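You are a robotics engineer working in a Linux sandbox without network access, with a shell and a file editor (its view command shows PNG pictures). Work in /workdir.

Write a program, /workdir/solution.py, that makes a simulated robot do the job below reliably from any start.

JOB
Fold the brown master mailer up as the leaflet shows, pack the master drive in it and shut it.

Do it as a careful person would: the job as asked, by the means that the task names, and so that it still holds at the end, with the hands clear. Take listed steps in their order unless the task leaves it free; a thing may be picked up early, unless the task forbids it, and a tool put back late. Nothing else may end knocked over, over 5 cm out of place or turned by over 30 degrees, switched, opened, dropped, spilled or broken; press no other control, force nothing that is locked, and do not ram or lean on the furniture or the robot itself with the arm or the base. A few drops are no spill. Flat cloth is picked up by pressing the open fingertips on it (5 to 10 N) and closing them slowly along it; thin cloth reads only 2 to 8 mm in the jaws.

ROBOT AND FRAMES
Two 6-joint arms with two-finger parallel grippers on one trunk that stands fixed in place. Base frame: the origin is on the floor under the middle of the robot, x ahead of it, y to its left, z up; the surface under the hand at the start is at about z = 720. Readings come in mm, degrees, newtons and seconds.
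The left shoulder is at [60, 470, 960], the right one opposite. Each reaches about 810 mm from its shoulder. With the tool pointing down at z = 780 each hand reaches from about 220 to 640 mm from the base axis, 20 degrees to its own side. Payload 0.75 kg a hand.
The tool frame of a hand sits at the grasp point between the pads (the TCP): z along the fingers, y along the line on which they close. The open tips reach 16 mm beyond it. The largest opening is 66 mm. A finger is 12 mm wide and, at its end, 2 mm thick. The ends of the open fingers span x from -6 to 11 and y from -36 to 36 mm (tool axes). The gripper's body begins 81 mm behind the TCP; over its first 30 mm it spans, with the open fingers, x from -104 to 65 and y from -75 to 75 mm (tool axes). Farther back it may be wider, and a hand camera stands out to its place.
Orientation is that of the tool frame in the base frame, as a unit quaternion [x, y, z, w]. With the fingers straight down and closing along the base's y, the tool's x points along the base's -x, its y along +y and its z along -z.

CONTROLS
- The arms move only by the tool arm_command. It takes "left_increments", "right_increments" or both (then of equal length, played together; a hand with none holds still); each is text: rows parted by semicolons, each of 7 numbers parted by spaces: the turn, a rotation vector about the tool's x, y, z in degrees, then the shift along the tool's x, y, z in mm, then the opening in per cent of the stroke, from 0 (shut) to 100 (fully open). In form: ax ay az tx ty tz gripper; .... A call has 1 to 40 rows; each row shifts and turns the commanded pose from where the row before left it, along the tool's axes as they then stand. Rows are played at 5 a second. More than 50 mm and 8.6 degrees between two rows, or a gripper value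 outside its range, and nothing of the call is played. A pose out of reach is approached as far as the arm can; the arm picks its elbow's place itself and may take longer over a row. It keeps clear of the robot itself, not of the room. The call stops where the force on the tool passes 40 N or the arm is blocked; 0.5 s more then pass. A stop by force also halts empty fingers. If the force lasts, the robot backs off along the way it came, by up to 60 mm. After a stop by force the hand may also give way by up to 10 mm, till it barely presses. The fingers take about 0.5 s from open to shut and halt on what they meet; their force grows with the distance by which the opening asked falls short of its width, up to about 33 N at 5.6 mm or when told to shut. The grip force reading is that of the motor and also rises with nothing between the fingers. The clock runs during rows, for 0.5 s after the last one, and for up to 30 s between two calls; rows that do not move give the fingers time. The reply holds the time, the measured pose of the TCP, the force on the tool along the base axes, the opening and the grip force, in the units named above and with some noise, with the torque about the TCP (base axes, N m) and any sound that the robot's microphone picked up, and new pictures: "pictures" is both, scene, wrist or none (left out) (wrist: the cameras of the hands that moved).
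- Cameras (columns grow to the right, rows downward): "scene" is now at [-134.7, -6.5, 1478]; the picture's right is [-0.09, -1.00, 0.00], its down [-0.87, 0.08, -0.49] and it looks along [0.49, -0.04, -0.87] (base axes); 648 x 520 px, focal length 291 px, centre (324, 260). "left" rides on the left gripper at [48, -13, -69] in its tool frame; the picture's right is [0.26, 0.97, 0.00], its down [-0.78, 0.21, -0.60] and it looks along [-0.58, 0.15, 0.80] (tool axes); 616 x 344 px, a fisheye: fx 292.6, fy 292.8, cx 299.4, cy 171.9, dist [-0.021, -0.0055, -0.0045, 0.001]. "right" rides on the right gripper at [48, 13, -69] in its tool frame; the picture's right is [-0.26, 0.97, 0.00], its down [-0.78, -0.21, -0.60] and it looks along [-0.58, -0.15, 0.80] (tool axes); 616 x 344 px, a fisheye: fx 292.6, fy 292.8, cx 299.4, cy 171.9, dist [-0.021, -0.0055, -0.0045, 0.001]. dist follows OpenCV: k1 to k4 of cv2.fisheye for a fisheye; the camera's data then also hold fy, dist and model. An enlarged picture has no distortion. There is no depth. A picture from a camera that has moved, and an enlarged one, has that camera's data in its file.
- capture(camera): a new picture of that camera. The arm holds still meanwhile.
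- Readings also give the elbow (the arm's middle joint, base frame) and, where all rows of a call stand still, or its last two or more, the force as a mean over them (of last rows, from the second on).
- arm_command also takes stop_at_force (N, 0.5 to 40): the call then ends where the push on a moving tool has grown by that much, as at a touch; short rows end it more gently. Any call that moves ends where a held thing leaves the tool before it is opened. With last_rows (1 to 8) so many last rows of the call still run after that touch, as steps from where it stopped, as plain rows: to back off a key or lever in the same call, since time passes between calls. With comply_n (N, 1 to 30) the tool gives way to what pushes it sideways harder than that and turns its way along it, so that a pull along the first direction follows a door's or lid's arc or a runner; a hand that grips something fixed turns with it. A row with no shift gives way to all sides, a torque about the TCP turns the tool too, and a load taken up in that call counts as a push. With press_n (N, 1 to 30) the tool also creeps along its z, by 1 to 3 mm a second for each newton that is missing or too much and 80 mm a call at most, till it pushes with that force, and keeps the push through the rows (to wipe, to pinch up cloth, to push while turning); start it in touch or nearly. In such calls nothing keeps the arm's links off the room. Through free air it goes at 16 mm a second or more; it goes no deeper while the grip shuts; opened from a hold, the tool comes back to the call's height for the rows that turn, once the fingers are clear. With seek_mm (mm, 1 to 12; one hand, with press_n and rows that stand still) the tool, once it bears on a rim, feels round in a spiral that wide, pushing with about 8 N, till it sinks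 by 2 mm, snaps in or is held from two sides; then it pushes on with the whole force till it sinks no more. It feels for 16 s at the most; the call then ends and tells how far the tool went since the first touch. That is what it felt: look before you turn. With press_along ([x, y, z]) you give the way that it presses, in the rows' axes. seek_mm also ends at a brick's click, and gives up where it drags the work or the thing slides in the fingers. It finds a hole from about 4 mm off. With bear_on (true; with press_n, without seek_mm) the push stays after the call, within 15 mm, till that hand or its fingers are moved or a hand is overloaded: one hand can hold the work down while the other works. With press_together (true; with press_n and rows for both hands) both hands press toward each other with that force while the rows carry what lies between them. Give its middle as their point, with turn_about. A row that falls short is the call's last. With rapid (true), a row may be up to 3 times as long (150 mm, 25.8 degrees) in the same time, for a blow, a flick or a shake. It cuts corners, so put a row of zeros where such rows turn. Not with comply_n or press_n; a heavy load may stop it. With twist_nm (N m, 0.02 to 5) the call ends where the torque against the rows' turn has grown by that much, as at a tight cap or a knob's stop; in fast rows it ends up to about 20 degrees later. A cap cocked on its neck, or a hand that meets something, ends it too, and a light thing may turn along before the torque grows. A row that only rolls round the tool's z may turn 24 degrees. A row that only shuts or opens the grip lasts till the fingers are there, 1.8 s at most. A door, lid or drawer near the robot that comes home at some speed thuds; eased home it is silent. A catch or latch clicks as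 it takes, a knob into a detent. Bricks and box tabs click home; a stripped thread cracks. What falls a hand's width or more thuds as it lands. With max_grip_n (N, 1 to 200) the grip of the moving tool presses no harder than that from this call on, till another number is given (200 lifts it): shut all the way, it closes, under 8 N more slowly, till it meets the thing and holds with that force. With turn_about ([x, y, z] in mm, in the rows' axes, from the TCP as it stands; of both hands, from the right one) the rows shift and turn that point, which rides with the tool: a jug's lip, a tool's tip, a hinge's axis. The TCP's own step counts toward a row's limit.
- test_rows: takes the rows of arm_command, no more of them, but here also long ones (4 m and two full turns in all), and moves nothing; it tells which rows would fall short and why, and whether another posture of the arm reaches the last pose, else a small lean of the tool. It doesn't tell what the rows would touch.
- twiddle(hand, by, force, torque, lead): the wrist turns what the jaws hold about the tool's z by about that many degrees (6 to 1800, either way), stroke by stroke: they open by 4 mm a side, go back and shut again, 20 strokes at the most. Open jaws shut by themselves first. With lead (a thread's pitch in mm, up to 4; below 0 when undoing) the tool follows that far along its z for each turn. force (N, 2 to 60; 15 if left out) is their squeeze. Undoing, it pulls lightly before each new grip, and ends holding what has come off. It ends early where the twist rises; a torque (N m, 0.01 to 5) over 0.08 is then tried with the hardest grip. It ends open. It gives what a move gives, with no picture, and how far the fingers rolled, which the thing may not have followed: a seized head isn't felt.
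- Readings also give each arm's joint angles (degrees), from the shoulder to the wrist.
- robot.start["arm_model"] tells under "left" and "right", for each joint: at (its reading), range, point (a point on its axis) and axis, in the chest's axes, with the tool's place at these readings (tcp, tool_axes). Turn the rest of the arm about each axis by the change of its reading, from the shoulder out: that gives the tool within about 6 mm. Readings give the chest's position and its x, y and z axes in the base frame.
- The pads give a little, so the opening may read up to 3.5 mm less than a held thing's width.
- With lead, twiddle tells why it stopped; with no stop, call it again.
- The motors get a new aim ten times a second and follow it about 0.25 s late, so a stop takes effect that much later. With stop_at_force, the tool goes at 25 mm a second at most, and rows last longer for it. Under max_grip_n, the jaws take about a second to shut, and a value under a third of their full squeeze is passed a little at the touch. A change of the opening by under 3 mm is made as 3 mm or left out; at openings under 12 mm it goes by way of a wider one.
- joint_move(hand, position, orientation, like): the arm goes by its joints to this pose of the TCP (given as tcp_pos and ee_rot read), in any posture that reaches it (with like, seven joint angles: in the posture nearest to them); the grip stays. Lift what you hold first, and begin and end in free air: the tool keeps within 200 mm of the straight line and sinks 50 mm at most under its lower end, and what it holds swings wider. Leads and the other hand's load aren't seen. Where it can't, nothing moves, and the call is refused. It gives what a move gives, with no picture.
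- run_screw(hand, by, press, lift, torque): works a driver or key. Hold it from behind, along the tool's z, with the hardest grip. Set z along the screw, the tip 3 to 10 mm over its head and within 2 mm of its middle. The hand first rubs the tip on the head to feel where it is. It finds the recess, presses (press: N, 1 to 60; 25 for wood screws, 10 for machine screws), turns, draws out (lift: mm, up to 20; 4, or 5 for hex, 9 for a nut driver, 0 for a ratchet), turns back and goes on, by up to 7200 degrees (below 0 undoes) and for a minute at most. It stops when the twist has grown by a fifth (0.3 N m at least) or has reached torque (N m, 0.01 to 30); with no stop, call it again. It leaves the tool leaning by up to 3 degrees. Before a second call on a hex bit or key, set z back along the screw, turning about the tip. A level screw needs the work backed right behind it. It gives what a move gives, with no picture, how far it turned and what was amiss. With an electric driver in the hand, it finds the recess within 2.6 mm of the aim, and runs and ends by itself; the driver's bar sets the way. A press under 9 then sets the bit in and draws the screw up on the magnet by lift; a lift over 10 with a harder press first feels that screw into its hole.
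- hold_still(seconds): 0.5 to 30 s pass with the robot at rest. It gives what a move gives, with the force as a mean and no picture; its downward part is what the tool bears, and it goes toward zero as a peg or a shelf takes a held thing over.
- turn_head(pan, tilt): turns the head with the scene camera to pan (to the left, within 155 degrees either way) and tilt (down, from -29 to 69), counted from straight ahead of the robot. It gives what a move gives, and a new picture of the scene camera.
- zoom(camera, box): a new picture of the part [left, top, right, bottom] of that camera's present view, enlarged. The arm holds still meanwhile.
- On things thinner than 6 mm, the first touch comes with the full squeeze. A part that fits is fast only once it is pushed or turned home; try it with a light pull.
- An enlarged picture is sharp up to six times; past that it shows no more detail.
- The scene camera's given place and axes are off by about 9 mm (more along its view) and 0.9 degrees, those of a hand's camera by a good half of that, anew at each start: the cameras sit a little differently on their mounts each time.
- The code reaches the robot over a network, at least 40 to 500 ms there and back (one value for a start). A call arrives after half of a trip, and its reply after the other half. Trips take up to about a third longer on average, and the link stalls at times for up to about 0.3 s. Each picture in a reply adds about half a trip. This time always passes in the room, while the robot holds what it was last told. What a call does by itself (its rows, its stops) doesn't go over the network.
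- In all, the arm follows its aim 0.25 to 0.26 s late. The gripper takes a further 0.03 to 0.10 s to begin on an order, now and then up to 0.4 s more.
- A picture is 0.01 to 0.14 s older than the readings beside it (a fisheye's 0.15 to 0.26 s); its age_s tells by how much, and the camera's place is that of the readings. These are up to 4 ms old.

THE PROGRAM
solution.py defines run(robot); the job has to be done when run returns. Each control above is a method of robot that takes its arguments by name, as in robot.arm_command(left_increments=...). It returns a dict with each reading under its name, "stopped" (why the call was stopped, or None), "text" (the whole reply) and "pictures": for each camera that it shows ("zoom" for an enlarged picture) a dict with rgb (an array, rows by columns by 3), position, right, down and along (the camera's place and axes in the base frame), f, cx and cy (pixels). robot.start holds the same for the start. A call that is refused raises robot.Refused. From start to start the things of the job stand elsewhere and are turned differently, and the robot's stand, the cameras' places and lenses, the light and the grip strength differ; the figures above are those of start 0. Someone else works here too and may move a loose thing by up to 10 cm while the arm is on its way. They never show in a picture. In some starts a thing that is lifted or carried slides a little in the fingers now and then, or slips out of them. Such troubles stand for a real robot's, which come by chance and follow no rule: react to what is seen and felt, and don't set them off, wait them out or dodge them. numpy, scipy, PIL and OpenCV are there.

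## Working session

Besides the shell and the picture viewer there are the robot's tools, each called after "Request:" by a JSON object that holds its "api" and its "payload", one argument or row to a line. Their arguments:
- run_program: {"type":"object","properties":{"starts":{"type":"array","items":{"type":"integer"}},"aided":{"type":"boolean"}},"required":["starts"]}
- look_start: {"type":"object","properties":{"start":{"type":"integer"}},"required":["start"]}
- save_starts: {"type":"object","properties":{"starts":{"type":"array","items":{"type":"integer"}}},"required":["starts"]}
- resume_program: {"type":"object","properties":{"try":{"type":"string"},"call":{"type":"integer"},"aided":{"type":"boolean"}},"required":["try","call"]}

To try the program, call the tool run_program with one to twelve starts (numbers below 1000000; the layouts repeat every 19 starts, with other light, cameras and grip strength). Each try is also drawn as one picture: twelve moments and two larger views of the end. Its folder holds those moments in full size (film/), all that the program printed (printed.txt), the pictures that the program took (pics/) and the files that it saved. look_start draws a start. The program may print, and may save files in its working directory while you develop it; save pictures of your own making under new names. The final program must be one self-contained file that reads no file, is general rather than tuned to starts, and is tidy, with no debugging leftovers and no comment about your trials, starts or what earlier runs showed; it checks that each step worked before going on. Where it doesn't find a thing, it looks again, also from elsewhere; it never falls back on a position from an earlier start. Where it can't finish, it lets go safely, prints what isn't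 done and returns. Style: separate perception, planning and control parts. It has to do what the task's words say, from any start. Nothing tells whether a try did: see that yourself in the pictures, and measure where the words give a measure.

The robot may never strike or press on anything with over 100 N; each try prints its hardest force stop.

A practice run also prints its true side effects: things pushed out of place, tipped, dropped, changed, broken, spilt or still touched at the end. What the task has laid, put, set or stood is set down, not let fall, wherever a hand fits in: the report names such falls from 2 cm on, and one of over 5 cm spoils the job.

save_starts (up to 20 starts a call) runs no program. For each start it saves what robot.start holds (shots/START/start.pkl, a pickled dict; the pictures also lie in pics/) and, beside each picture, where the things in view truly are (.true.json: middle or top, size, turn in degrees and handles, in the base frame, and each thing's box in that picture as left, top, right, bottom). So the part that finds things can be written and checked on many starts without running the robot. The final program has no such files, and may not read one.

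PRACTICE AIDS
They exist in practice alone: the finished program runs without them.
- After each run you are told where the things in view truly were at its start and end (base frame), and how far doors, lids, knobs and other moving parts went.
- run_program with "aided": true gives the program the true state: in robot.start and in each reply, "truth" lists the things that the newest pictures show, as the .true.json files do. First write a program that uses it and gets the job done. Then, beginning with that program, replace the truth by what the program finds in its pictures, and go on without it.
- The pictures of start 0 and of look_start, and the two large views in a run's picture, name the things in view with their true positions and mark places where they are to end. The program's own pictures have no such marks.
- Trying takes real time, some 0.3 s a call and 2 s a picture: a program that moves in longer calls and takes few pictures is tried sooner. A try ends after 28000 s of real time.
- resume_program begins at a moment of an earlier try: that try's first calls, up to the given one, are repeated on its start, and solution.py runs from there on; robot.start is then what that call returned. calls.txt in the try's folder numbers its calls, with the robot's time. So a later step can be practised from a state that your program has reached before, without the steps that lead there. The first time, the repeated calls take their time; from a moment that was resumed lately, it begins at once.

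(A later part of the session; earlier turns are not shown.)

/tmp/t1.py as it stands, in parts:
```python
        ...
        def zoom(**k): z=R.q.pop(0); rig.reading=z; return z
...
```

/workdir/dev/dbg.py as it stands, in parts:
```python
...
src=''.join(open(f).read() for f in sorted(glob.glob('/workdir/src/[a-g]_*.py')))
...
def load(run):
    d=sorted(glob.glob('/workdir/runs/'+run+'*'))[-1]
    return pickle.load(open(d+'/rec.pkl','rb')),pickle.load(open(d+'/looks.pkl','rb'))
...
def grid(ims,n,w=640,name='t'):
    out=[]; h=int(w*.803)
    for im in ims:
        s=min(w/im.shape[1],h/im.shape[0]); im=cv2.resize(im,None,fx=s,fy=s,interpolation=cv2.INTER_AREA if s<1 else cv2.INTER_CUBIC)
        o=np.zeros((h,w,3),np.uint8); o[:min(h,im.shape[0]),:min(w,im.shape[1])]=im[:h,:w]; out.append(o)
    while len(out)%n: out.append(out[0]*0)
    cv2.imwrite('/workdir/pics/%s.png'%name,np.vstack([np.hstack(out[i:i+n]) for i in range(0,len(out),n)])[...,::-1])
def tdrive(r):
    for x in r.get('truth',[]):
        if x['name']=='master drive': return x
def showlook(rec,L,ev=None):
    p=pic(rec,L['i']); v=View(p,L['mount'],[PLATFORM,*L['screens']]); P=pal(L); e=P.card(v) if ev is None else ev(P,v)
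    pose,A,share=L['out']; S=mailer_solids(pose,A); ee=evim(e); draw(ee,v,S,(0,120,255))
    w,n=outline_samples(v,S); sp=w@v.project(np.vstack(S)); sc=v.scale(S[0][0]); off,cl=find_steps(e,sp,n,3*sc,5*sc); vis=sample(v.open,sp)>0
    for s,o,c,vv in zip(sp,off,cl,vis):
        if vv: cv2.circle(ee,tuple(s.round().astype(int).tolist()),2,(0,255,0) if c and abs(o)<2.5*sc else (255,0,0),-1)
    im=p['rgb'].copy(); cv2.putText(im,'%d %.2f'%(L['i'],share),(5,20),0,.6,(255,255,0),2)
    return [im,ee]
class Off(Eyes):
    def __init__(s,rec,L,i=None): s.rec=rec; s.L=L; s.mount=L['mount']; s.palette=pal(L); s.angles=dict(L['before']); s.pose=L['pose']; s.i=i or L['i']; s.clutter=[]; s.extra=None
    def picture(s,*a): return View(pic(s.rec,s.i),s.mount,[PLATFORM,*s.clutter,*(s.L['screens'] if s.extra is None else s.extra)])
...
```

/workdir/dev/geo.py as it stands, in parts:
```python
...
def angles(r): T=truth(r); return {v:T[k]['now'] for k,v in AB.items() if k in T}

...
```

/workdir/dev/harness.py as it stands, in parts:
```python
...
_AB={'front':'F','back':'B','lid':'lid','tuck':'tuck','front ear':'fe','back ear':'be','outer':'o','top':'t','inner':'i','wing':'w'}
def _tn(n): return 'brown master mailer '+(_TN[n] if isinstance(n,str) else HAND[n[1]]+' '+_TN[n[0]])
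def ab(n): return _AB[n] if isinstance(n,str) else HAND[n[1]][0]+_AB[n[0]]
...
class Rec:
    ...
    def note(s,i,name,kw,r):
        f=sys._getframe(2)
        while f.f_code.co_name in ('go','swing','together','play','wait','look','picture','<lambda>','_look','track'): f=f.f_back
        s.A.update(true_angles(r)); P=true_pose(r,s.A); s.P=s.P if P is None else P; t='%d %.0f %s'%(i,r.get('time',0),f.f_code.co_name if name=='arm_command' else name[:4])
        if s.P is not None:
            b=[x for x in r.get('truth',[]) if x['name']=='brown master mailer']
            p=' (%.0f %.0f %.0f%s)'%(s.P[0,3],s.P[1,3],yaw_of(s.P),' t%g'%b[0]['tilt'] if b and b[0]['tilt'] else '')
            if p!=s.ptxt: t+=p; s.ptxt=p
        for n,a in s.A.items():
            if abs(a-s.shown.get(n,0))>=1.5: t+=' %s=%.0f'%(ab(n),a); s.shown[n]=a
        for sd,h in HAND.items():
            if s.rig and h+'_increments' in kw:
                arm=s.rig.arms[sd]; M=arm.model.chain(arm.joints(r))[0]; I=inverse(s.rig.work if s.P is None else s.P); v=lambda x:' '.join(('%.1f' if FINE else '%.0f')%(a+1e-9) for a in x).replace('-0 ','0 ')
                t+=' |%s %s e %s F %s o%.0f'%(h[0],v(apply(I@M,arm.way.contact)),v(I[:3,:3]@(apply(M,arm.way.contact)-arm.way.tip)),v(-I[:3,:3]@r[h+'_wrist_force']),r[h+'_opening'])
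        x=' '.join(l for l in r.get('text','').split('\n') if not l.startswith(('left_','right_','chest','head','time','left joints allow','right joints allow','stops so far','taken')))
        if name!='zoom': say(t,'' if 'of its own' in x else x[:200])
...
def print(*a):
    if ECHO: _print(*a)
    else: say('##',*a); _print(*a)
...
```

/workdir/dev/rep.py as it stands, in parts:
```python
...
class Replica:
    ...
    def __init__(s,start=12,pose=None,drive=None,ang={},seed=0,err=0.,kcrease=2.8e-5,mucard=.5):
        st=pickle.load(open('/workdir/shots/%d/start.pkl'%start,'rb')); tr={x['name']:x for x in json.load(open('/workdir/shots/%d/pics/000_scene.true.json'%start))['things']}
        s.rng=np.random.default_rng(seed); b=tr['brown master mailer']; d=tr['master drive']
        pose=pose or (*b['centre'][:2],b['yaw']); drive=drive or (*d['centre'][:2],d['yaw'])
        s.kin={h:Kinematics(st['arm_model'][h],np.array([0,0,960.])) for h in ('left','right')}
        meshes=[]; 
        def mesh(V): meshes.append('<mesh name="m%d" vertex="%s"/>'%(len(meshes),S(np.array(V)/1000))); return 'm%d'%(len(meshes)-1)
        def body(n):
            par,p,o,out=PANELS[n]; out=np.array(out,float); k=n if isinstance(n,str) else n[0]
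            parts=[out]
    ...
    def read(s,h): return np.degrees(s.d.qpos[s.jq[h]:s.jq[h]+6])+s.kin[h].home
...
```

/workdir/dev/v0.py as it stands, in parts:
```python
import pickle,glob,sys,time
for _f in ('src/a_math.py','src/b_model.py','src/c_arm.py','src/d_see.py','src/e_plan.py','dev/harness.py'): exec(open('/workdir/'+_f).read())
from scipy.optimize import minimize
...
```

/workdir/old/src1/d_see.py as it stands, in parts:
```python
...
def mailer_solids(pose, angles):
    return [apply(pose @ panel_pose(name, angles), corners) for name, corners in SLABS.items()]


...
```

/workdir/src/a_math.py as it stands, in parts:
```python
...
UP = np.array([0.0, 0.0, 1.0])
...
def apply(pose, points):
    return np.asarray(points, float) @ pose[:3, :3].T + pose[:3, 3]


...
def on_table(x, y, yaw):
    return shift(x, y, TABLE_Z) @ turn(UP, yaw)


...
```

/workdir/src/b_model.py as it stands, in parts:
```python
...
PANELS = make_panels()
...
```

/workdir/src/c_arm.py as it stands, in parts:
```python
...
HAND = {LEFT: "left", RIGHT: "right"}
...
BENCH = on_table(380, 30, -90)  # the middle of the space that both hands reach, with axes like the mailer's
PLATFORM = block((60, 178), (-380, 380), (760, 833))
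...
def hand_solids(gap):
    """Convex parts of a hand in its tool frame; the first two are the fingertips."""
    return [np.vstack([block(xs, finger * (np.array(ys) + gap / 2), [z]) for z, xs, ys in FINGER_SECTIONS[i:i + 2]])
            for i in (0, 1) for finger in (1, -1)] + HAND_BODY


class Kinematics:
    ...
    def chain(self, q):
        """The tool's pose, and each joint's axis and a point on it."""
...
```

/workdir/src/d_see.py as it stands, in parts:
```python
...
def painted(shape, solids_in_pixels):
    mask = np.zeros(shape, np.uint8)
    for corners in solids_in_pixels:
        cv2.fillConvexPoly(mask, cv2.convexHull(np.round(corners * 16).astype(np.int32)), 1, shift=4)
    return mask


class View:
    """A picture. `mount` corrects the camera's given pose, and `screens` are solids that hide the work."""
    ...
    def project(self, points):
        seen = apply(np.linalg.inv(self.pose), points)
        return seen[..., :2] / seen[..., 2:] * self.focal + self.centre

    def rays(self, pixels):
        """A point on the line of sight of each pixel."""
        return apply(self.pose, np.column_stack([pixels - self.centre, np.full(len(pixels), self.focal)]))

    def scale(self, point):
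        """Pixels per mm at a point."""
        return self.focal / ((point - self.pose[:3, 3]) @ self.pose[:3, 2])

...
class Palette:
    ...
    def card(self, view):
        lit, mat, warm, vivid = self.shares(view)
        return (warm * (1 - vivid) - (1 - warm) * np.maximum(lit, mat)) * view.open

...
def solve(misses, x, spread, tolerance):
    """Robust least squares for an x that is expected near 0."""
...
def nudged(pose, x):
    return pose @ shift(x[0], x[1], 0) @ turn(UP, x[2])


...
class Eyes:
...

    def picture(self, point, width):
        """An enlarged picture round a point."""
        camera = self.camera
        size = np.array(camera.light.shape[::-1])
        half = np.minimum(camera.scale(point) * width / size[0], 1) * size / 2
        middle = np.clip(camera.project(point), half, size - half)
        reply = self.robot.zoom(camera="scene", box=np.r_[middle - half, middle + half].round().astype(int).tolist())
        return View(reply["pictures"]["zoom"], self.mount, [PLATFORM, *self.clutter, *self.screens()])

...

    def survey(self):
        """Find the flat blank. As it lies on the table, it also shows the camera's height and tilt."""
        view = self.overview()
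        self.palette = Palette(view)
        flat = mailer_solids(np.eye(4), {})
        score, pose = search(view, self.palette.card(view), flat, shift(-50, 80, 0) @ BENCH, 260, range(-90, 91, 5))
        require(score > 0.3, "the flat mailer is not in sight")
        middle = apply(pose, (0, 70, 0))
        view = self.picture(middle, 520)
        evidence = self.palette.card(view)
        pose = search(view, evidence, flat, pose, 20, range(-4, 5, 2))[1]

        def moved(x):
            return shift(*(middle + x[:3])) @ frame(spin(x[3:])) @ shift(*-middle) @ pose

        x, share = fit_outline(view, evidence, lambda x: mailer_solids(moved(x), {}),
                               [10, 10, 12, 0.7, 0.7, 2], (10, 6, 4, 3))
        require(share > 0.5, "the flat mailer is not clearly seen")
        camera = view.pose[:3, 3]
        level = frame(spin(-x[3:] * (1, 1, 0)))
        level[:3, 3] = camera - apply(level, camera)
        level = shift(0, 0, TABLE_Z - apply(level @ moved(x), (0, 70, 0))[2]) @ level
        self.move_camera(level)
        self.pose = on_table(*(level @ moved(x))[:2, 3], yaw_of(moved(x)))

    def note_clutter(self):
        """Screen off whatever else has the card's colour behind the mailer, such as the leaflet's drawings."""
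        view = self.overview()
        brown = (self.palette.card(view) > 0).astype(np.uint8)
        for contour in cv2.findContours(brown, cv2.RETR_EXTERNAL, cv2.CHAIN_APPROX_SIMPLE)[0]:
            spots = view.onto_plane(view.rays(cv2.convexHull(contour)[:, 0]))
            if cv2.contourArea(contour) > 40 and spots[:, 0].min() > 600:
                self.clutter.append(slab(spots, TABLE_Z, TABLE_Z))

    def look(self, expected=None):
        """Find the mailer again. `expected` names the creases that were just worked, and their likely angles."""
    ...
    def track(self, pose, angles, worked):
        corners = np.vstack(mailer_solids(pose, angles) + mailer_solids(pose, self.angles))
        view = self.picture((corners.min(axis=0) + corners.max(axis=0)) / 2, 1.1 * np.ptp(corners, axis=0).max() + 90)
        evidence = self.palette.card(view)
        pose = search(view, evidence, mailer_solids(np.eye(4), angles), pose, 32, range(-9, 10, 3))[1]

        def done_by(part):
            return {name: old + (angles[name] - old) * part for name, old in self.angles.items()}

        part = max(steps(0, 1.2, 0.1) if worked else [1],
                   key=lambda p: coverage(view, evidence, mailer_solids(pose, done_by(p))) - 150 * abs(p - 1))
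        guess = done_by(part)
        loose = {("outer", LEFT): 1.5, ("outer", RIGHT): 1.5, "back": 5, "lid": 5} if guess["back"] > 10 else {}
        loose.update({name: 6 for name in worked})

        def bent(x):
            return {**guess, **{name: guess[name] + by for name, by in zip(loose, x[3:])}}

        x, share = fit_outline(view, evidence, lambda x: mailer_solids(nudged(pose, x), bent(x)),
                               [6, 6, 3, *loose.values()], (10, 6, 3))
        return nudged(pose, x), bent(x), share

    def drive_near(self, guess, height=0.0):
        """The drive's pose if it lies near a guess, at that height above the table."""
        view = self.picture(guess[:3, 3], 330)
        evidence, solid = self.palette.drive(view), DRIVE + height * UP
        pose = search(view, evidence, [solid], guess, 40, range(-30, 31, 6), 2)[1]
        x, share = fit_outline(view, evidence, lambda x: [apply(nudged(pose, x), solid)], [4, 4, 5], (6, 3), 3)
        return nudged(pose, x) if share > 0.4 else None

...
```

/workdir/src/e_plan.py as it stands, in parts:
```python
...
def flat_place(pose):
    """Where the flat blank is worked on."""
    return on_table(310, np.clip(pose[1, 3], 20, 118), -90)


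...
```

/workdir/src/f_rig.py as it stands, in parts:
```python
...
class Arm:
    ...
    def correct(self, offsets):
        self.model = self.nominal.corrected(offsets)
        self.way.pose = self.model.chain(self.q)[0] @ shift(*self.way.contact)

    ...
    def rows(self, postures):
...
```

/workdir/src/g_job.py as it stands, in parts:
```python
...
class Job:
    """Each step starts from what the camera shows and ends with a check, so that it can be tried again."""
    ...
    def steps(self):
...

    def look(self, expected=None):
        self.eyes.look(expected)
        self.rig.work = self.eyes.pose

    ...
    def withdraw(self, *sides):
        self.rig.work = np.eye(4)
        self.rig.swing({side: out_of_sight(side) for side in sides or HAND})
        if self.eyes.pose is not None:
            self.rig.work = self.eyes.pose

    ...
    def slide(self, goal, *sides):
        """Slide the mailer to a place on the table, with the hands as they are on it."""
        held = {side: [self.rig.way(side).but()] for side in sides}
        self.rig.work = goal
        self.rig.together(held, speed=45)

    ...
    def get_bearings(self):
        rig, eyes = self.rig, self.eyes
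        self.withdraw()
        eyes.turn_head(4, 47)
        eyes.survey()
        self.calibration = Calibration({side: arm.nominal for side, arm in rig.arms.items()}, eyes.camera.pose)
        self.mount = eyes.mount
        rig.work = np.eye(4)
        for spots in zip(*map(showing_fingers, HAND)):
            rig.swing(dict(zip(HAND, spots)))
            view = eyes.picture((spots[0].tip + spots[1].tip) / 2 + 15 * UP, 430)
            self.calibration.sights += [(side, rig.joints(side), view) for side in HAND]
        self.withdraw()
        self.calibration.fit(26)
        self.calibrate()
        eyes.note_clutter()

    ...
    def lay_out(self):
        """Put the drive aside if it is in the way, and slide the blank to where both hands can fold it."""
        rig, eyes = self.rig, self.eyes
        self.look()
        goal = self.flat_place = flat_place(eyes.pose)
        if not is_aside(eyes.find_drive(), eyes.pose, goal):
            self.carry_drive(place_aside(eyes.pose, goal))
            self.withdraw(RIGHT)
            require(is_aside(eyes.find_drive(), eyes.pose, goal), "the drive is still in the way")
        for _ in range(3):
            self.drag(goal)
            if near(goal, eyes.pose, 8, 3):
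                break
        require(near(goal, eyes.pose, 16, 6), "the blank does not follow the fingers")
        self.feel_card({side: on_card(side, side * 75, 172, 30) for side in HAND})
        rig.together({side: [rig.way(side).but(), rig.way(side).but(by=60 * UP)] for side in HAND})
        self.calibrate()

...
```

```bash
cd /workdir; sed -i "s/v=View(p,L\['mount'\],\[PLATFORM,\*L\['screens'\]\]); P=pal(L); e=P.card/v=View(p,L['mount'],[PLATFORM,*L.get('clutter',[]),*L['screens']]); P=pal(L); e=P.card/" dev/dbg.py; sed -i "s/s.clutter=\[\]/s.clutter=L.get('clutter',[])/" dev/dbg.py; cat > /tmp/d4.py <<'EOF'
exec(open('/workdir/dev/dbg.py').read())
ims=[]
for a in sys.argv[1:]:
    run,i=a.split(':'); rec,looks=load(run); ims+=showlook(rec,[L for L in looks if L['i']==int(i)][0])
grid(ims,4,490,'u')
EOF
python3 /tmp/d4.py 040_start28:242 040_start24:210 040_start24:222 040_start24:227 040_start24:236 040_start28:197
```

```text
(no output)
```

View /workdir/pics/u.png

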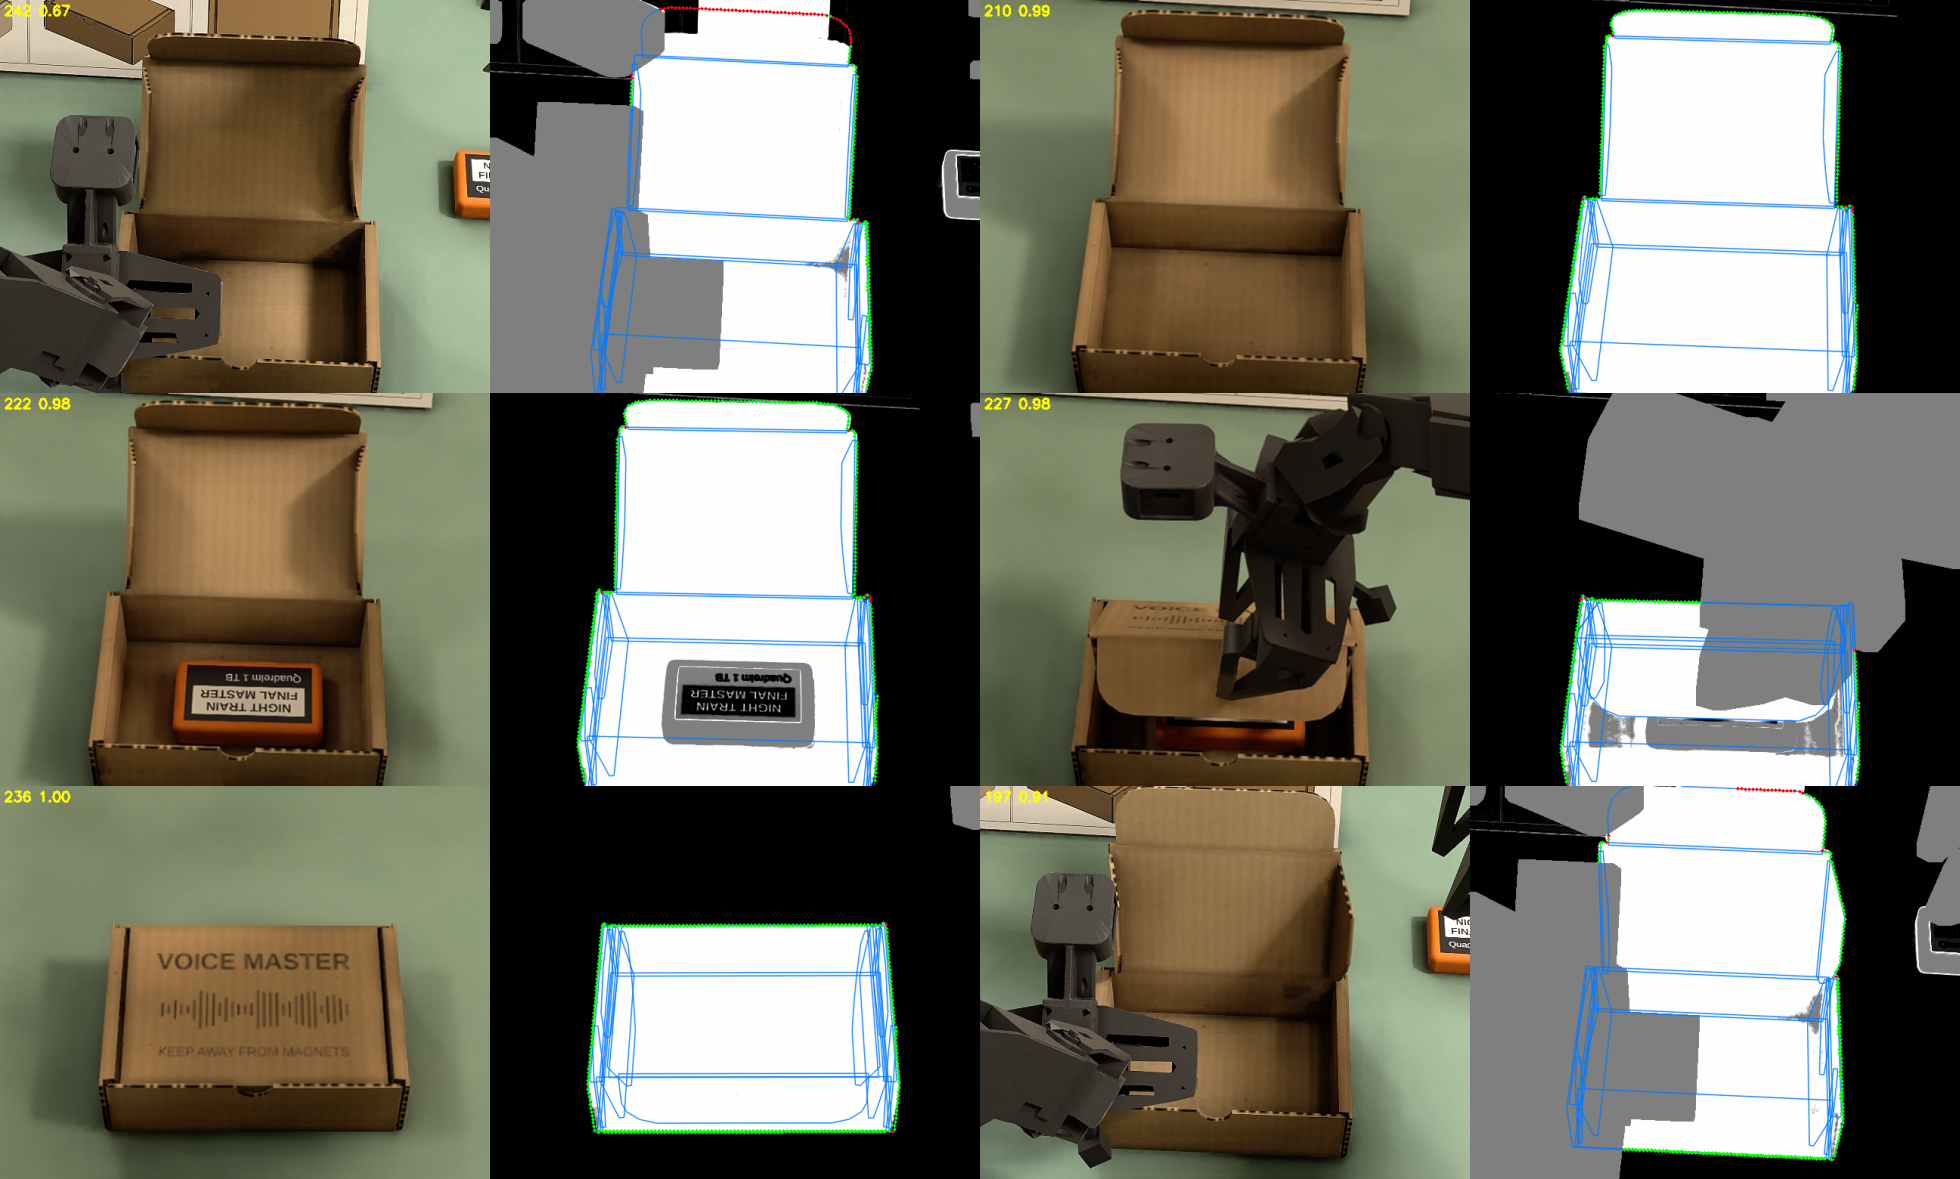

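```bash
cd /workdir; python3 - <<'EOF'
p='src/d_see.py'; s=open(p).read()
a=s.index('    def picture(self, point, width):'); b=s.index('    def survey(self):')
s=s[:a]+'''    def picture(self, points, border):
        """An enlarged picture that holds these points, with a border round them."""
        camera = self.camera
        size, pixels = np.array(camera.light.shape[::-1]), camera.project(np.atleast_2d(points))
        wanted = np.ptp(pixels, axis=0) + 2 * border * camera.scale(np.atleast_2d(points)[0])
        half = min((wanted / size).max(), 1) * size / 2
        middle = np.clip((pixels.min(axis=0) + pixels.max(axis=0)) / 2, half, size - half)
        reply = self.robot.zoom(camera="scene", box=np.r_[middle - half, middle + half].round().astype(int).tolist())
        return View(reply["pictures"]["zoom"], self.mount, [PLATFORM, *self.clutter, *self.screens()])

    def overview(self):
        return self.picture(BENCH[:3, 3], 380)

'''+s[b:]
s=s.replace("self.picture(middle, 520)","self.picture(middle, 210)")
s=s.replace("self.picture(guess[:3, 3], 330)","self.picture(guess[:3, 3], 130)")
s=s.replace('''        corners = np.vstack(mailer_solids(pose, angles) + mailer_solids(pose, self.angles))
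        view = self.picture((corners.min(axis=0) + corners.max(axis=0)) / 2, 1.1 * np.ptp(corners, axis=0).max() + 90)
''','''        view = self.picture(np.vstack(mailer_solids(pose, angles) + mailer_solids(pose, self.angles)), 45)
''')
a=s.index('    def note_clutter(self):'); b=s.index('    def look(self, expected=None):')
s=s[:a]+'''    def note_clutter(self):
        """Screen off whatever else has the card's colour, such as the leaflet's drawings."""
        view = self.overview()
        blank = painted(view.light.shape, map(view.project, mailer_solids(self.pose, self.angles)))
        brown = (self.palette.card(view) > 0) & (cv2.dilate(blank, np.ones((15, 15), np.uint8)) == 0)
        brown = cv2.morphologyEx(brown.astype(np.uint8), cv2.MORPH_OPEN, np.ones((5, 5), np.uint8))
        for contour in cv2.findContours(brown, cv2.RETR_EXTERNAL, cv2.CHAIN_APPROX_SIMPLE)[0]:
            self.clutter.append(view.rays(cv2.convexHull(contour)[:, 0]))

'''+s[b:]
s=s.replace('''        """A point on the line of sight of each pixel."""
        return apply(self.pose, np.column_stack([pixels - self.centre, np.full(len(pixels), self.focal)]))
''','''        """A far point on the line of sight of each pixel."""
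        return apply(self.pose, 1000 * np.column_stack([(pixels - self.centre) / self.focal, np.ones(len(pixels))]))
''')
open(p,'w').write(s)
p='src/g_job.py'; s=open(p).read()
s=s.replace("/ 2 + 15 * UP, 430)","/ 2 + 15 * UP, 175)")
open(p,'w').write(s)
EOF
cat > dev/mc.py <<'EOF'
# kinematic dry run of the whole job with margins
exec(open('/workdir/dev/dbg.py').read())
import json,collections
st=pickle.load(open('/workdir/shots/12/start.pkl','rb'))
M=collections.defaultdict(list)
class Bot:
    start=st; Refused=KeyError
def caller():
    f=sys._getframe(2)
    while f.f_code.co_name in ('go','swing','together','play','hold','unhold','<lambda>','slide'): f=f.f_back
    return '%s:%d'%(f.f_code.co_name,f.f_lineno)
def plat(pose,gap):
    best=99
    for S in hand_solids(gap):
        P=apply(pose,S); P=np.vstack([P,*[(P[:,None]*t+P[None]*(1-t)).reshape(-1,3) for t in (.25,.5)]])
        d=np.stack([P[:,0]-178,P[:,2]-833],1); best=min(best,np.where((d<0).all(1),d.max(1),np.linalg.norm(np.maximum(d,0),axis=1)).min())
    return best
class DRig(Rig):
    def play(s,paths):
        c=caller()
        for side,ps in paths.items():
            arm=s.arms[side]
            if arm.command is None: arm.command=arm.nominal.chain(arm.q)[0]
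            for g,q in ps:
                dq=np.abs(q-arm.q).max(); arm.rows([(g,q)]); lo,hi=arm.model.limits.T
                qa=arm.nominal.solve(arm.command,q)[0]
                M[(s.step,c,HAND[side][0])].append((qa[2],np.minimum(qa-lo,hi-qa)[[0,1,3,4,5]].min(),abs(q[4]),dq,plat(arm.command,g.gap) if arm.command[0,3]<350 else 99,apply(g.tcp,np.vstack(hand_solids(g.gap)))[:,0].max()))
        return max(map(len,paths.values())),False
    def joints(s,side): return s.arms[side].q
    def opening(s,side): return 50 if sys._getframe(1).f_code.co_name in('carry_drive','take_drive') else 2
    def heard(s,x): return True
    def wait(s,t): pass
class DEyes:
    def __init__(s,pose,drive,rng): s.pose=pose; s.drive=drive; s.rng=rng; s.angles={n:0. for n in PANELS if n!='base'}; s.n=np.zeros(3)
    def look(s,e=None):
        s.angles.update({k:v+s.rng.uniform(-4,4) for k,v in (e or {}).items()})
        n=s.n*.7+s.rng.uniform(-1,1,3)*(3,3,1.5); s.pose=nudged(s.pose,n-s.n); s.n=n
        if s.angles['back']>60 and -30<s.angles['lid']<20: s.angles['lid']=s.rng.uniform(-13,0)
    def find_drive(s): return s.drive
    def drive_near(s,g,h=0): return s.drive
class _C: touches=[]
def dry(n,seed,first=1,last=None,setup=None):
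    rng=np.random.default_rng(seed)
    T={t['name']:t for t in json.load(open('/workdir/shots/%d/pics/000_scene.true.json'%n))['things']}
    b,d=T['brown master mailer'],T['master drive']; J=Job(Bot); J.rig=DRig(Bot); sh=rng.normal(0,4,2)
    J.eyes=DEyes(on_table(*(b['centre'][:2]+sh),b['yaw']),on_table(*(d['centre'][:2]+sh),d['yaw']),rng); J.calibration=_C; J.calibrate=J.look
    for a in J.rig.arms.values(): a.correct(rng.normal(0,1,6)*(1.1,.4,.5,3.5,1.2,4.5))
    cd=J.carry_drive
    def carry(goal,*a): cd(goal,*a); J.eyes.drive=goal
    J.carry_drive=carry; J.rig.step=0; J.withdraw()
    if setup: setup(J,rng)
    for i,(name,step) in list(enumerate(J.steps()))[first:last]:
        J.rig.step=i
        try: step()
        except Trouble as e:
            import traceback; print(n,seed,name,e,[(f.name,f.lineno) for f in traceback.extract_tb(e.__traceback__)][1:-3]); J.grip=None; J.withdraw()
            if i==1: J.flat_place=J.eyes.pose=flat_place(J.eyes.pose)
def report():
    for k,v in sorted(M.items(),key=lambda kv:kv[0][0]):
        v=np.array(v); lo=v.min(0); hi=v.max(0); t=''
        if lo[0]<28: t+=' elbow %.0f'%lo[0]
        if lo[1]<8: t+=' limit %.0f'%lo[1]
        if hi[3]>14: t+=' speed %.0f (pitch %.0f)'%(hi[3],lo[2])
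        if lo[4]<8: t+=' platform %.0f'%lo[4]
        if hi[5]>590: t+=' far %.0f'%hi[5]
        if t: print(k,t,src.split('\n')[int(k[1].split(':')[1])-1].strip()[:70])
if __name__=='__main__': exec(sys.argv[1]); report()
EOF
time python3 dev/mc.py "for n in range(19): dry(n,n)"
```

```text
0 0 folding the tuck flap the right hand cannot reach [458. -11. 947.] [('tuck', 1517), ('go', 1084)]
1 1 laying the blank out the right hand cannot reach [482.  42. 738.] [('lay_out', 1274), ('feel_card', 1285)]
2 2 laying the blank out the right hand cannot reach [484.  48. 757.] [('lay_out', 1274), ('feel_card', 1285)]
3 3 laying the blank out the right hand cannot reach [484.  46. 738.] [('lay_out', 1274), ('feel_card', 1285)]
3 3 folding the tuck flap the right hand cannot reach [473. -31. 946.] [('tuck', 1517), ('go', 1084)]
5 5 folding the tuck flap the right hand cannot reach [465. -16. 945.] [('tuck', 1517), ('go', 1084)]
6 6 laying the blank out the right hand cannot reach [483.  47. 757.] [('lay_out', 1274), ('feel_card', 1285)]
8 8 laying the blank out the right hand cannot reach [479.  40. 724.] [('lay_out', 1274), ('feel_card', 1286)]
9 9 laying the blank out the right hand cannot reach [485.  43. 757.] [('lay_out', 1274), ('feel_card', 1285)]
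10 10 laying the blank out the right hand cannot reach [483.  43. 738.] [('lay_out', 1274), ('feel_card', 1285)]
10 10 folding the tuck flap the right hand cannot reach [455.   1. 946.] [('tuck', 1517), ('go', 1084)]
11 11 laying the blank out the right hand cannot reach [479.  40. 734.] [('lay_out', 1274), ('feel_card', 1286)]
12 12 laying the blank out the right hand cannot reach [487.  38. 738.] [('lay_out', 1274), ('feel_card', 1285)]
13 13 laying the blank out the right hand cannot reach [485.  49. 757.] [('lay_out', 1274), ('feel_card', 1285)]
14 14 raising the back wall the right hand cannot reach [286. -42. 736.] [('back_wall', 1334), ('hold', 1197), ('go', 1084)]
15 15 laying the blank out the right hand cannot reach [486.  45. 738.] [('lay_out', 1274), ('feel_card', 1285)]
16 16 laying the blank out the right hand cannot reach [480.  40. 728.] [('lay_out', 1274), ('feel_card', 1286)]
16 16 folding the tuck flap the right hand cannot reach [456.  -0. 933.] [('tuck', 1517), ('go', 1084)]
17 17 laying the blank out the right hand cannot reach [483.  42. 738.] [('lay_out', 1274), ('feel_card', 1285)]
18 18 laying the blank out the right hand cannot reach [484.  48. 738.] [('lay_out', 1274), ('feel_card', 1285)]
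(1, 'carry_drive:1313', 'r')  limit 8 rig.go(RIGHT, pick, pick.but(gap=0), pick.but(gap=0), speed=60)
(1, 'withdraw:1177', 'r')  far 607 self.rig.swing({side: out_of_sight(side) for side in sides or HAND})
(1, 'feel_card:1281', 'l')  far 604 rig.swing({side: spot.but(by=70 * UP) for side, spot in spots.items()}
(1, 'feel_card:1281', 'r')  limit 4 far 608 rig.swing({side: spot.but(by=70 * UP) for side, spot in spots.items()}
(1, 'feel_card:1285', 'l')  far 603 rig.together({side: [spot.but(by=15 * UP)] for side, spot in spots.ite
(1, 'feel_card:1285', 'r')  limit 3 far 604 rig.together({side: [spot.but(by=15 * UP)] for side, spot in spots.ite
(1, 'feel_card:1286', 'l')  far 603 rig.together({side: [spot, spot.pressing(8), spot.pressing(8)] for sid
(1, 'feel_card:1286', 'r')  limit 4 far 604 rig.together({side: [spot, spot.pressing(8), spot.pressing(8)] for sid
(1, 'drag:1296', 'r')  limit 8 rig.together({side: dragging(path, 9) for side, path in paths.items()}
(1, 'lay_out:1275', 'l')  far 603 rig.together({side: [rig.way(side).but(), rig.way(side).but(by=60 * UP
(1, 'lay_out:1275', 'r')  limit 5 far 604 rig.together({side: [rig.way(side).but(), rig.way(side).but(by=60 * UP
(1, 'withdraw:1177', 'l')  far 593 self.rig.swing({side: out_of_sight(side) for side in sides or HAND})
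(2, 'pry_wing:1360', 'l')  far 611 rig.swing({LEFT: beside_wing(8, 100), RIGHT: holder.but(by=100 * UP)})
(2, 'pry_wing:1360', 'r')  far 604 rig.swing({LEFT: beside_wing(8, 100), RIGHT: holder.but(by=100 * UP)})
(2, 'pry_wing:1362', 'r')  limit 4 self.hold(holder, RIGHT, 19)
(2, 'pry_wing:1367', 'l')  far 611 rig.go(LEFT, beside_wing(7, 40), beside_wing(7, 15))
(2, 'pry_wing:1368', 'l')  far 611 rig.go(LEFT, beside_wing(7, 0), beside_wing(7, -1).pressing(5), speed=
(2, 'pry_wing:1374', 'l')  far 611 rig.together({LEFT: path, RIGHT: [holder.but(force=holder.force - spot
(2, 'pry_wing:1374', 'r')  limit 4 rig.together({LEFT: path, RIGHT: [holder.but(force=holder.force - spot
(2, 'pry_wing:1376', 'l')  far 612 rig.go(LEFT, rig.way(LEFT).but(), beside_wing(14, 30))
(2, 'back_wall:1332', 'l')  limit 6 far 621 rig.go(LEFT, beside_wing(10, 25), *round_to_wing())
(2, 'back_wall:1333', 'r')  limit 5 self.unhold(RIGHT)
(2, 'back_wall:1334', 'r')  limit 2 platform -1 self.hold(on_card(RIGHT, 62, -23, 42, -8, 90), RIGHT, 16)
(2, 'back_wall:1349', 'r')  limit 5 platform -0 self.unhold(RIGHT)
(2, 'crease_back:1385', 'r')  platform -0 self.hold(on_card(RIGHT, 76, -97, 42, -16), RIGHT, 24)
(2, 'crease_back:1391', 'r')  platform 1 self.unhold(RIGHT)
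(2, 'crease_front:1398', 'r')  speed 34 (pitch 5) self.hold(on_card(RIGHT, 70, -72, 40, -16), RIGHT, 20)
(2, 'crease_front:1405', 'r')  speed 17 (pitch 5) rig.go(RIGHT, here.but(by=(10, 0, 50)), way(RIGHT, (135, -60, 70), 40,
(3, 'front_wall:1417', 'l')  platform -44 rig.go(LEFT, before_front(110).but(by=(0, 10, 0)), before_front(75), b
(3, 'front_wall:1418', 'l')  platform -40 rig.go(LEFT, *[front_push(angle, np.interp(angle, (8, 30, 120, 150), (
(3, 'front_wall:1421', 'l')  platform -9 rig.go(LEFT, *[front_push(angle, max(0, (angle - 90) / 9)) for angle i
(4, 'ears:1435', 'l')  speed 22 (pitch 29) platform -40 far 608 rig.go(side, ear_push(side, end, -42, 75, 45), ear_push(side, end, -42
(4, 'ears:1437', 'l')  platform -29 far 596 rig.go(side, *[ear_push(side, end, angle) for angle in steps(-25, 160,
(5, 'steady:1212', 'l')  platform -16 rig.go(side, close, grip, grip.but(gap=0), grip.but(gap=0), grip.but(g
(5, 'ears:1435', 'r')  speed 24 (pitch 25) platform -12 far 607 rig.go(side, ear_push(side, end, -42, 75, 45), ear_push(side, end, -42
(5, 'ears:1437', 'r')  platform -2 far 595 rig.go(side, *[ear_push(side, end, angle) for angle in steps(-25, 160,
(6, 'side_wall:1450', 'r')  far 642 rig.go(side, behind_lid(side, 85, lid, 160), behind_lid(side, 60, lid,
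(6, 'side_wall:1452', 'r')  far 633 rig.go(side, behind_lid(side, 80, lid), behind_lid(side, 95, lid), spe
(6, 'side_wall:1453', 'r')  far 611 rig.go(side, behind_lid(side, 80, lid), behind_lid(side, 80, lid, 170)
(6, 'side_wall:1456', 'r')  far 590 rig.go(side, at_flap(side, SIDE_EDGE + 12, 70), at_flap(side, SIDE_EDG
(6, 'side_wall:1457', 'l')  speed 18 (pitch 16) platform -15 rig.go(-side, tilted(held, side, 0), tilted(held, side, 10), speed=30)
(6, 'side_wall:1459', 'l')  platform -15 rig.together({-side: rig.spread(-side, [tilted(held, side, 0), held], 
(6, 'side_wall:1464', 'l')  platform -9 self.slide(self.eyes.pose, LEFT, RIGHT)
(7, 'side_wall:1475', 'l')  speed 16 (pitch 30) rig.go(side, loose, loose, loose.but(back=60), loose.but(by=(side * 80
(8, 'wing:1501', 'l')  speed 16 (pitch 24) rig.go(side, *[at(22, 0, angle) for angle in steps(108, 60, 10)], at(2
(10, 'tuck:1519', 'r')  speed 17 (pitch 15) rig.go(RIGHT, *[tuck_pinch(*blend([(0, lid, tuck), (1, -80, 120)], par
(10, 'tuck:1523', 'r')  speed 16 (pitch 15) rig.go(RIGHT, *[tuck_pinch(*blend([(0, -80, 120), (1, -45, 68)], part)
(11, 'carry_drive:1309', 'r')  far 600 rig.swing({RIGHT: pick.but(by=110 * UP)})
(11, 'carry_drive:1310', 'r')  far 600 rig.go(RIGHT, pick.but(by=45 * UP))
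(11, 'carry_drive:1313', 'r')  far 600 rig.go(RIGHT, pick, pick.but(gap=0), pick.but(gap=0), speed=60)
(11, 'carry_drive:1316', 'r')  far 600 rig.go(RIGHT, pick.but(by=14 * UP), *[place.but(by=goal[:3, :3] @ by) 
(12, 'shut:1546', 'r')  far 599 rig.go(RIGHT, ready.but(by=(70, 0, 10)), ready)
(12, 'shut:1550', 'l')  limit 4 rig.go(LEFT, behind_box(26, 70, -100), behind_box(26, 30), behind_box(
(12, 'shut:1551', 'l')  limit 4 rig.go(LEFT, behind_box(12, 8), behind_box(12, 3), behind_box(12, 3).p
(12, 'shut:1558', 'l')  limit 4 rig.together({RIGHT: [on_lid(90, 10).but(by=70 * UP), on_lid(90, 0).bu
real	1m45.001s
user	1m42.623s
sys	0m0.252s
```

```bash
cd /workdir; wc -l src/*.py dev/*.py; cat src/a_math.py src/b_model.py
```

```text
   117 src/a_math.py
    78 src/b_model.py
    91 src/c_arm.py
   367 src/d_see.py
   305 src/e_plan.py
   158 src/f_rig.py
   467 src/g_job.py
    21 dev/an1.py
    16 dev/an2.py
    24 dev/an3.py
    22 dev/an4.py
    31 dev/an5.py
    39 dev/an6.py
    26 dev/an7.py
    12 dev/an8.py
    25 dev/cal.py
   111 dev/ctl.py
    41 dev/dbg.py
    23 dev/e1.py
    33 dev/e10.py
    38 dev/e11.py
     9 dev/e12.py
    39 dev/e13.py
    23 dev/e2.py
    44 dev/e3.py
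    24 dev/e4.py
    24 dev/e5.py
    37 dev/e6.py
    37 dev/e7.py
    22 dev/e8.py
    29 dev/e9.py
    70 dev/fit0.py
    38 dev/geo.py
   106 dev/harness.py
    29 dev/kin.py
    18 dev/lay.py
    55 dev/lib0.py
    21 dev/lo.py
    67 dev/mc.py
    12 dev/mon.py
    21 dev/plat.py
    17 dev/rect.py
   155 dev/rep.py
   205 dev/sk.py
    10 dev/tab.py
    26 dev/v0.py
    21 dev/v1.py
   179 dev/x.py
  3383 total
"""Fold the roll-end mailer, pack the drive in it and shut it.

Parts: geometry and models, perception, planning (tool paths) and control.
Lengths are in mm, angles in degrees and forces in newtons.
"""
import copy
import itertools
import re

import cv2
import numpy as np
from scipy.ndimage import map_coordinates
from scipy.spatial.transform import Rotation

# ======================================================================
# Geometry
# ======================================================================

TABLE_Z = 720.0
UP = np.array([0.0, 0.0, 1.0])
LEFT, RIGHT = -1, 1


class Trouble(Exception):
    """A step could not be done."""


def require(condition, problem):
    if not condition:
        raise Trouble(problem)


def steps(first, last, size):
    return np.linspace(first, last, max(1, int(np.ceil(abs(last - first) / size))) + 1)


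def sind(a):
    return np.sin(np.radians(a))


def cosd(a):
    return np.cos(np.radians(a))


def unit(v):
    v = np.asarray(v, float)
    return v / np.linalg.norm(v)


def at_most(v, length):
    return v * length / max(length, np.linalg.norm(v))


def cross(a, b):
    return np.array([a[1] * b[2] - a[2] * b[1], a[2] * b[0] - a[0] * b[2], a[0] * b[1] - a[1] * b[0]])


def wrap(angle, period=360.0):
    return (angle + period / 2) % period - period / 2


def frame(rot=np.eye(3), pos=(0, 0, 0)):
    out = np.eye(4)
    out[:3, :3], out[:3, 3] = rot, pos
    return out


def shift(*pos):
    return frame(pos=pos)


def turn(axis, angle, about=(0, 0, 0)):
    """Turn by an angle about a unit axis through a point."""
    x, y, z = axis
    skew = np.array([[0, -z, y], [z, 0, -x], [-y, x, 0]], float)
    rot = np.eye(3) + sind(angle) * skew + (1 - cosd(angle)) * skew @ skew
    return frame(rot, about - rot @ about)


def inverse(pose):
    return frame(pose[:3, :3].T, -pose[:3, :3].T @ pose[:3, 3])


def apply(pose, points):
    return np.asarray(points, float) @ pose[:3, :3].T + pose[:3, 3]


def rotvec(rot):
    return np.degrees(Rotation.from_matrix(rot).as_rotvec())


def spin(vector):
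    return Rotation.from_rotvec(np.radians(vector)).as_matrix()


def on_table(x, y, yaw):
    return shift(x, y, TABLE_Z) @ turn(UP, yaw)


def yaw_of(pose):
    return np.degrees(np.arctan2(pose[1, 0], pose[0, 0]))



def part_way(start, goal, part):
    """A pose on the table, between two others."""
    x, y = start[:2, 3] + (goal[:2, 3] - start[:2, 3]) * part
    return on_table(x, y, yaw_of(start) + yaw_of(inverse(start) @ goal) * part)


def near(pose, other, distance, angle):
    between = inverse(pose) @ other
    return np.linalg.norm(between[:3, 3]) < distance and abs(yaw_of(between)) < angle


def block(xs, ys, zs):
    return np.array(list(itertools.product(xs, ys, zs)), float)

# ======================================================================
# The mailer and the drive: u runs to the right, v towards the lid, z up from the table
# ======================================================================

CARD = 3.0
MID = CARD / 2
HALF_LENGTH, HALF_WIDTH, WALL = 88.3, 56.5, 53.0
LID_HINGE, TUCK_HINGE, TUCK_END = 109.6, 219.2, 266.0
EAR_HINGE, WING_HINGE, WING_EDGE, SIDE_EDGE = 84.8, 77.0, 119.5, 197.0
TOP_HINGE, INNER_HINGE = 141.2, 148.1
FRONT, BACK = -1, 1
EAR = {FRONT: "front ear", BACK: "back ear"}
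DRIVE = np.vstack([block((-43, 43), (-22, 22), (5, 16)) + 5 * unit(way) for way in block(*[(-1, 0, 1)] * 3) if way.any()])


def mirrored(outline):
    return [(-u, v) for u, v in reversed(outline)]


def whole(half):
    return half + mirrored(half)


def make_panels():
    """Panel name -> (parent, point on its crease, outward direction, outline in the flat blank)."""
    panels = {
        "base": (None, None, None, whole([(88.3, -56.5), (88.3, 56.5)])),
        "front": ("base", (0, -HALF_WIDTH), (0, -1),
                  whole([(0.1, -99), (5, -100.5), (8.6, -104), (10.2, -109.5), (84.8, -109.5), (84.8, -56.5)])),
        "back": ("base", (0, HALF_WIDTH), (0, 1), whole([(84.8, 56.5), (84.8, 109.6)])),
        "lid": ("back", (0, LID_HINGE), (0, 1), whole([(77, 109.6), (77, 219.2)])),
        "tuck": ("lid", (0, TUCK_HINGE), (0, 1),
                 whole([(71.5, 219.2), (71.5, 245), (69, 254), (62, 262), (52, 266)])),
    }
    ear = [(84.8, 59.6), (132, 59.6), (135.6, 63), (135.6, 91.5), (111, 105.8), (84.8, 107.5)]
    right_half = {
        "back ear": ("back", EAR_HINGE, ear),
        "front ear": ("front", EAR_HINGE, [(u, -v) for u, v in reversed(ear)]),
        "outer": ("base", HALF_LENGTH, [(88.3, -58), (141.2, -58), (141.2, 58), (88.3, 58)]),
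        "top": ("outer", TOP_HINGE, [(141.2, -54.5), (148.1, -54.5), (148.1, 54.5), (141.2, 54.5)]),
        "inner": ("top", INNER_HINGE, [(148.1, -54.5), (197, -51.3), (197, 51.3), (148.1, 54.5)]),
        "wing": ("lid", WING_HINGE, [(77, 113), (88, 114.5), (101, 128), (111, 142.5), (119.5, 158.5),
                                     (119.5, 198), (77, 213)]),
    }
    for side in (LEFT, RIGHT):
        for name, (parent, hinge, outline) in right_half.items():
            parent = (parent, side) if parent in right_half else parent
            panels[name, side] = (parent, (side * hinge, 0), (side, 0), outline if side > 0 else mirrored(outline))
    return panels


PANELS = make_panels()


def panel_pose(name, angles):
    """Takes points of the flat blank to where they lie at these crease angles."""
    parent, hinge, outward, _ = PANELS[name]
    if parent is None:
        return np.eye(4)
    fold = turn((outward[1], -outward[0], 0), angles.get(name, 0.0), np.array([*hinge, MID]))
    return panel_pose(parent, angles) @ fold


def panel_point(name, angles, u, v, z=0.0):
    return apply(panel_pose(name, angles), (u, v, z))



def slab(outline, low, high):
    return np.array([(u, v, z) for z in (low, high) for u, v in outline], float)


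SLABS = {name: slab(panel[3], 0, CARD) for name, panel in PANELS.items()}


def mailer_solids(pose, angles):
    return [apply(pose @ panel_pose(name, angles), corners) for name, corners in SLABS.items()]
```

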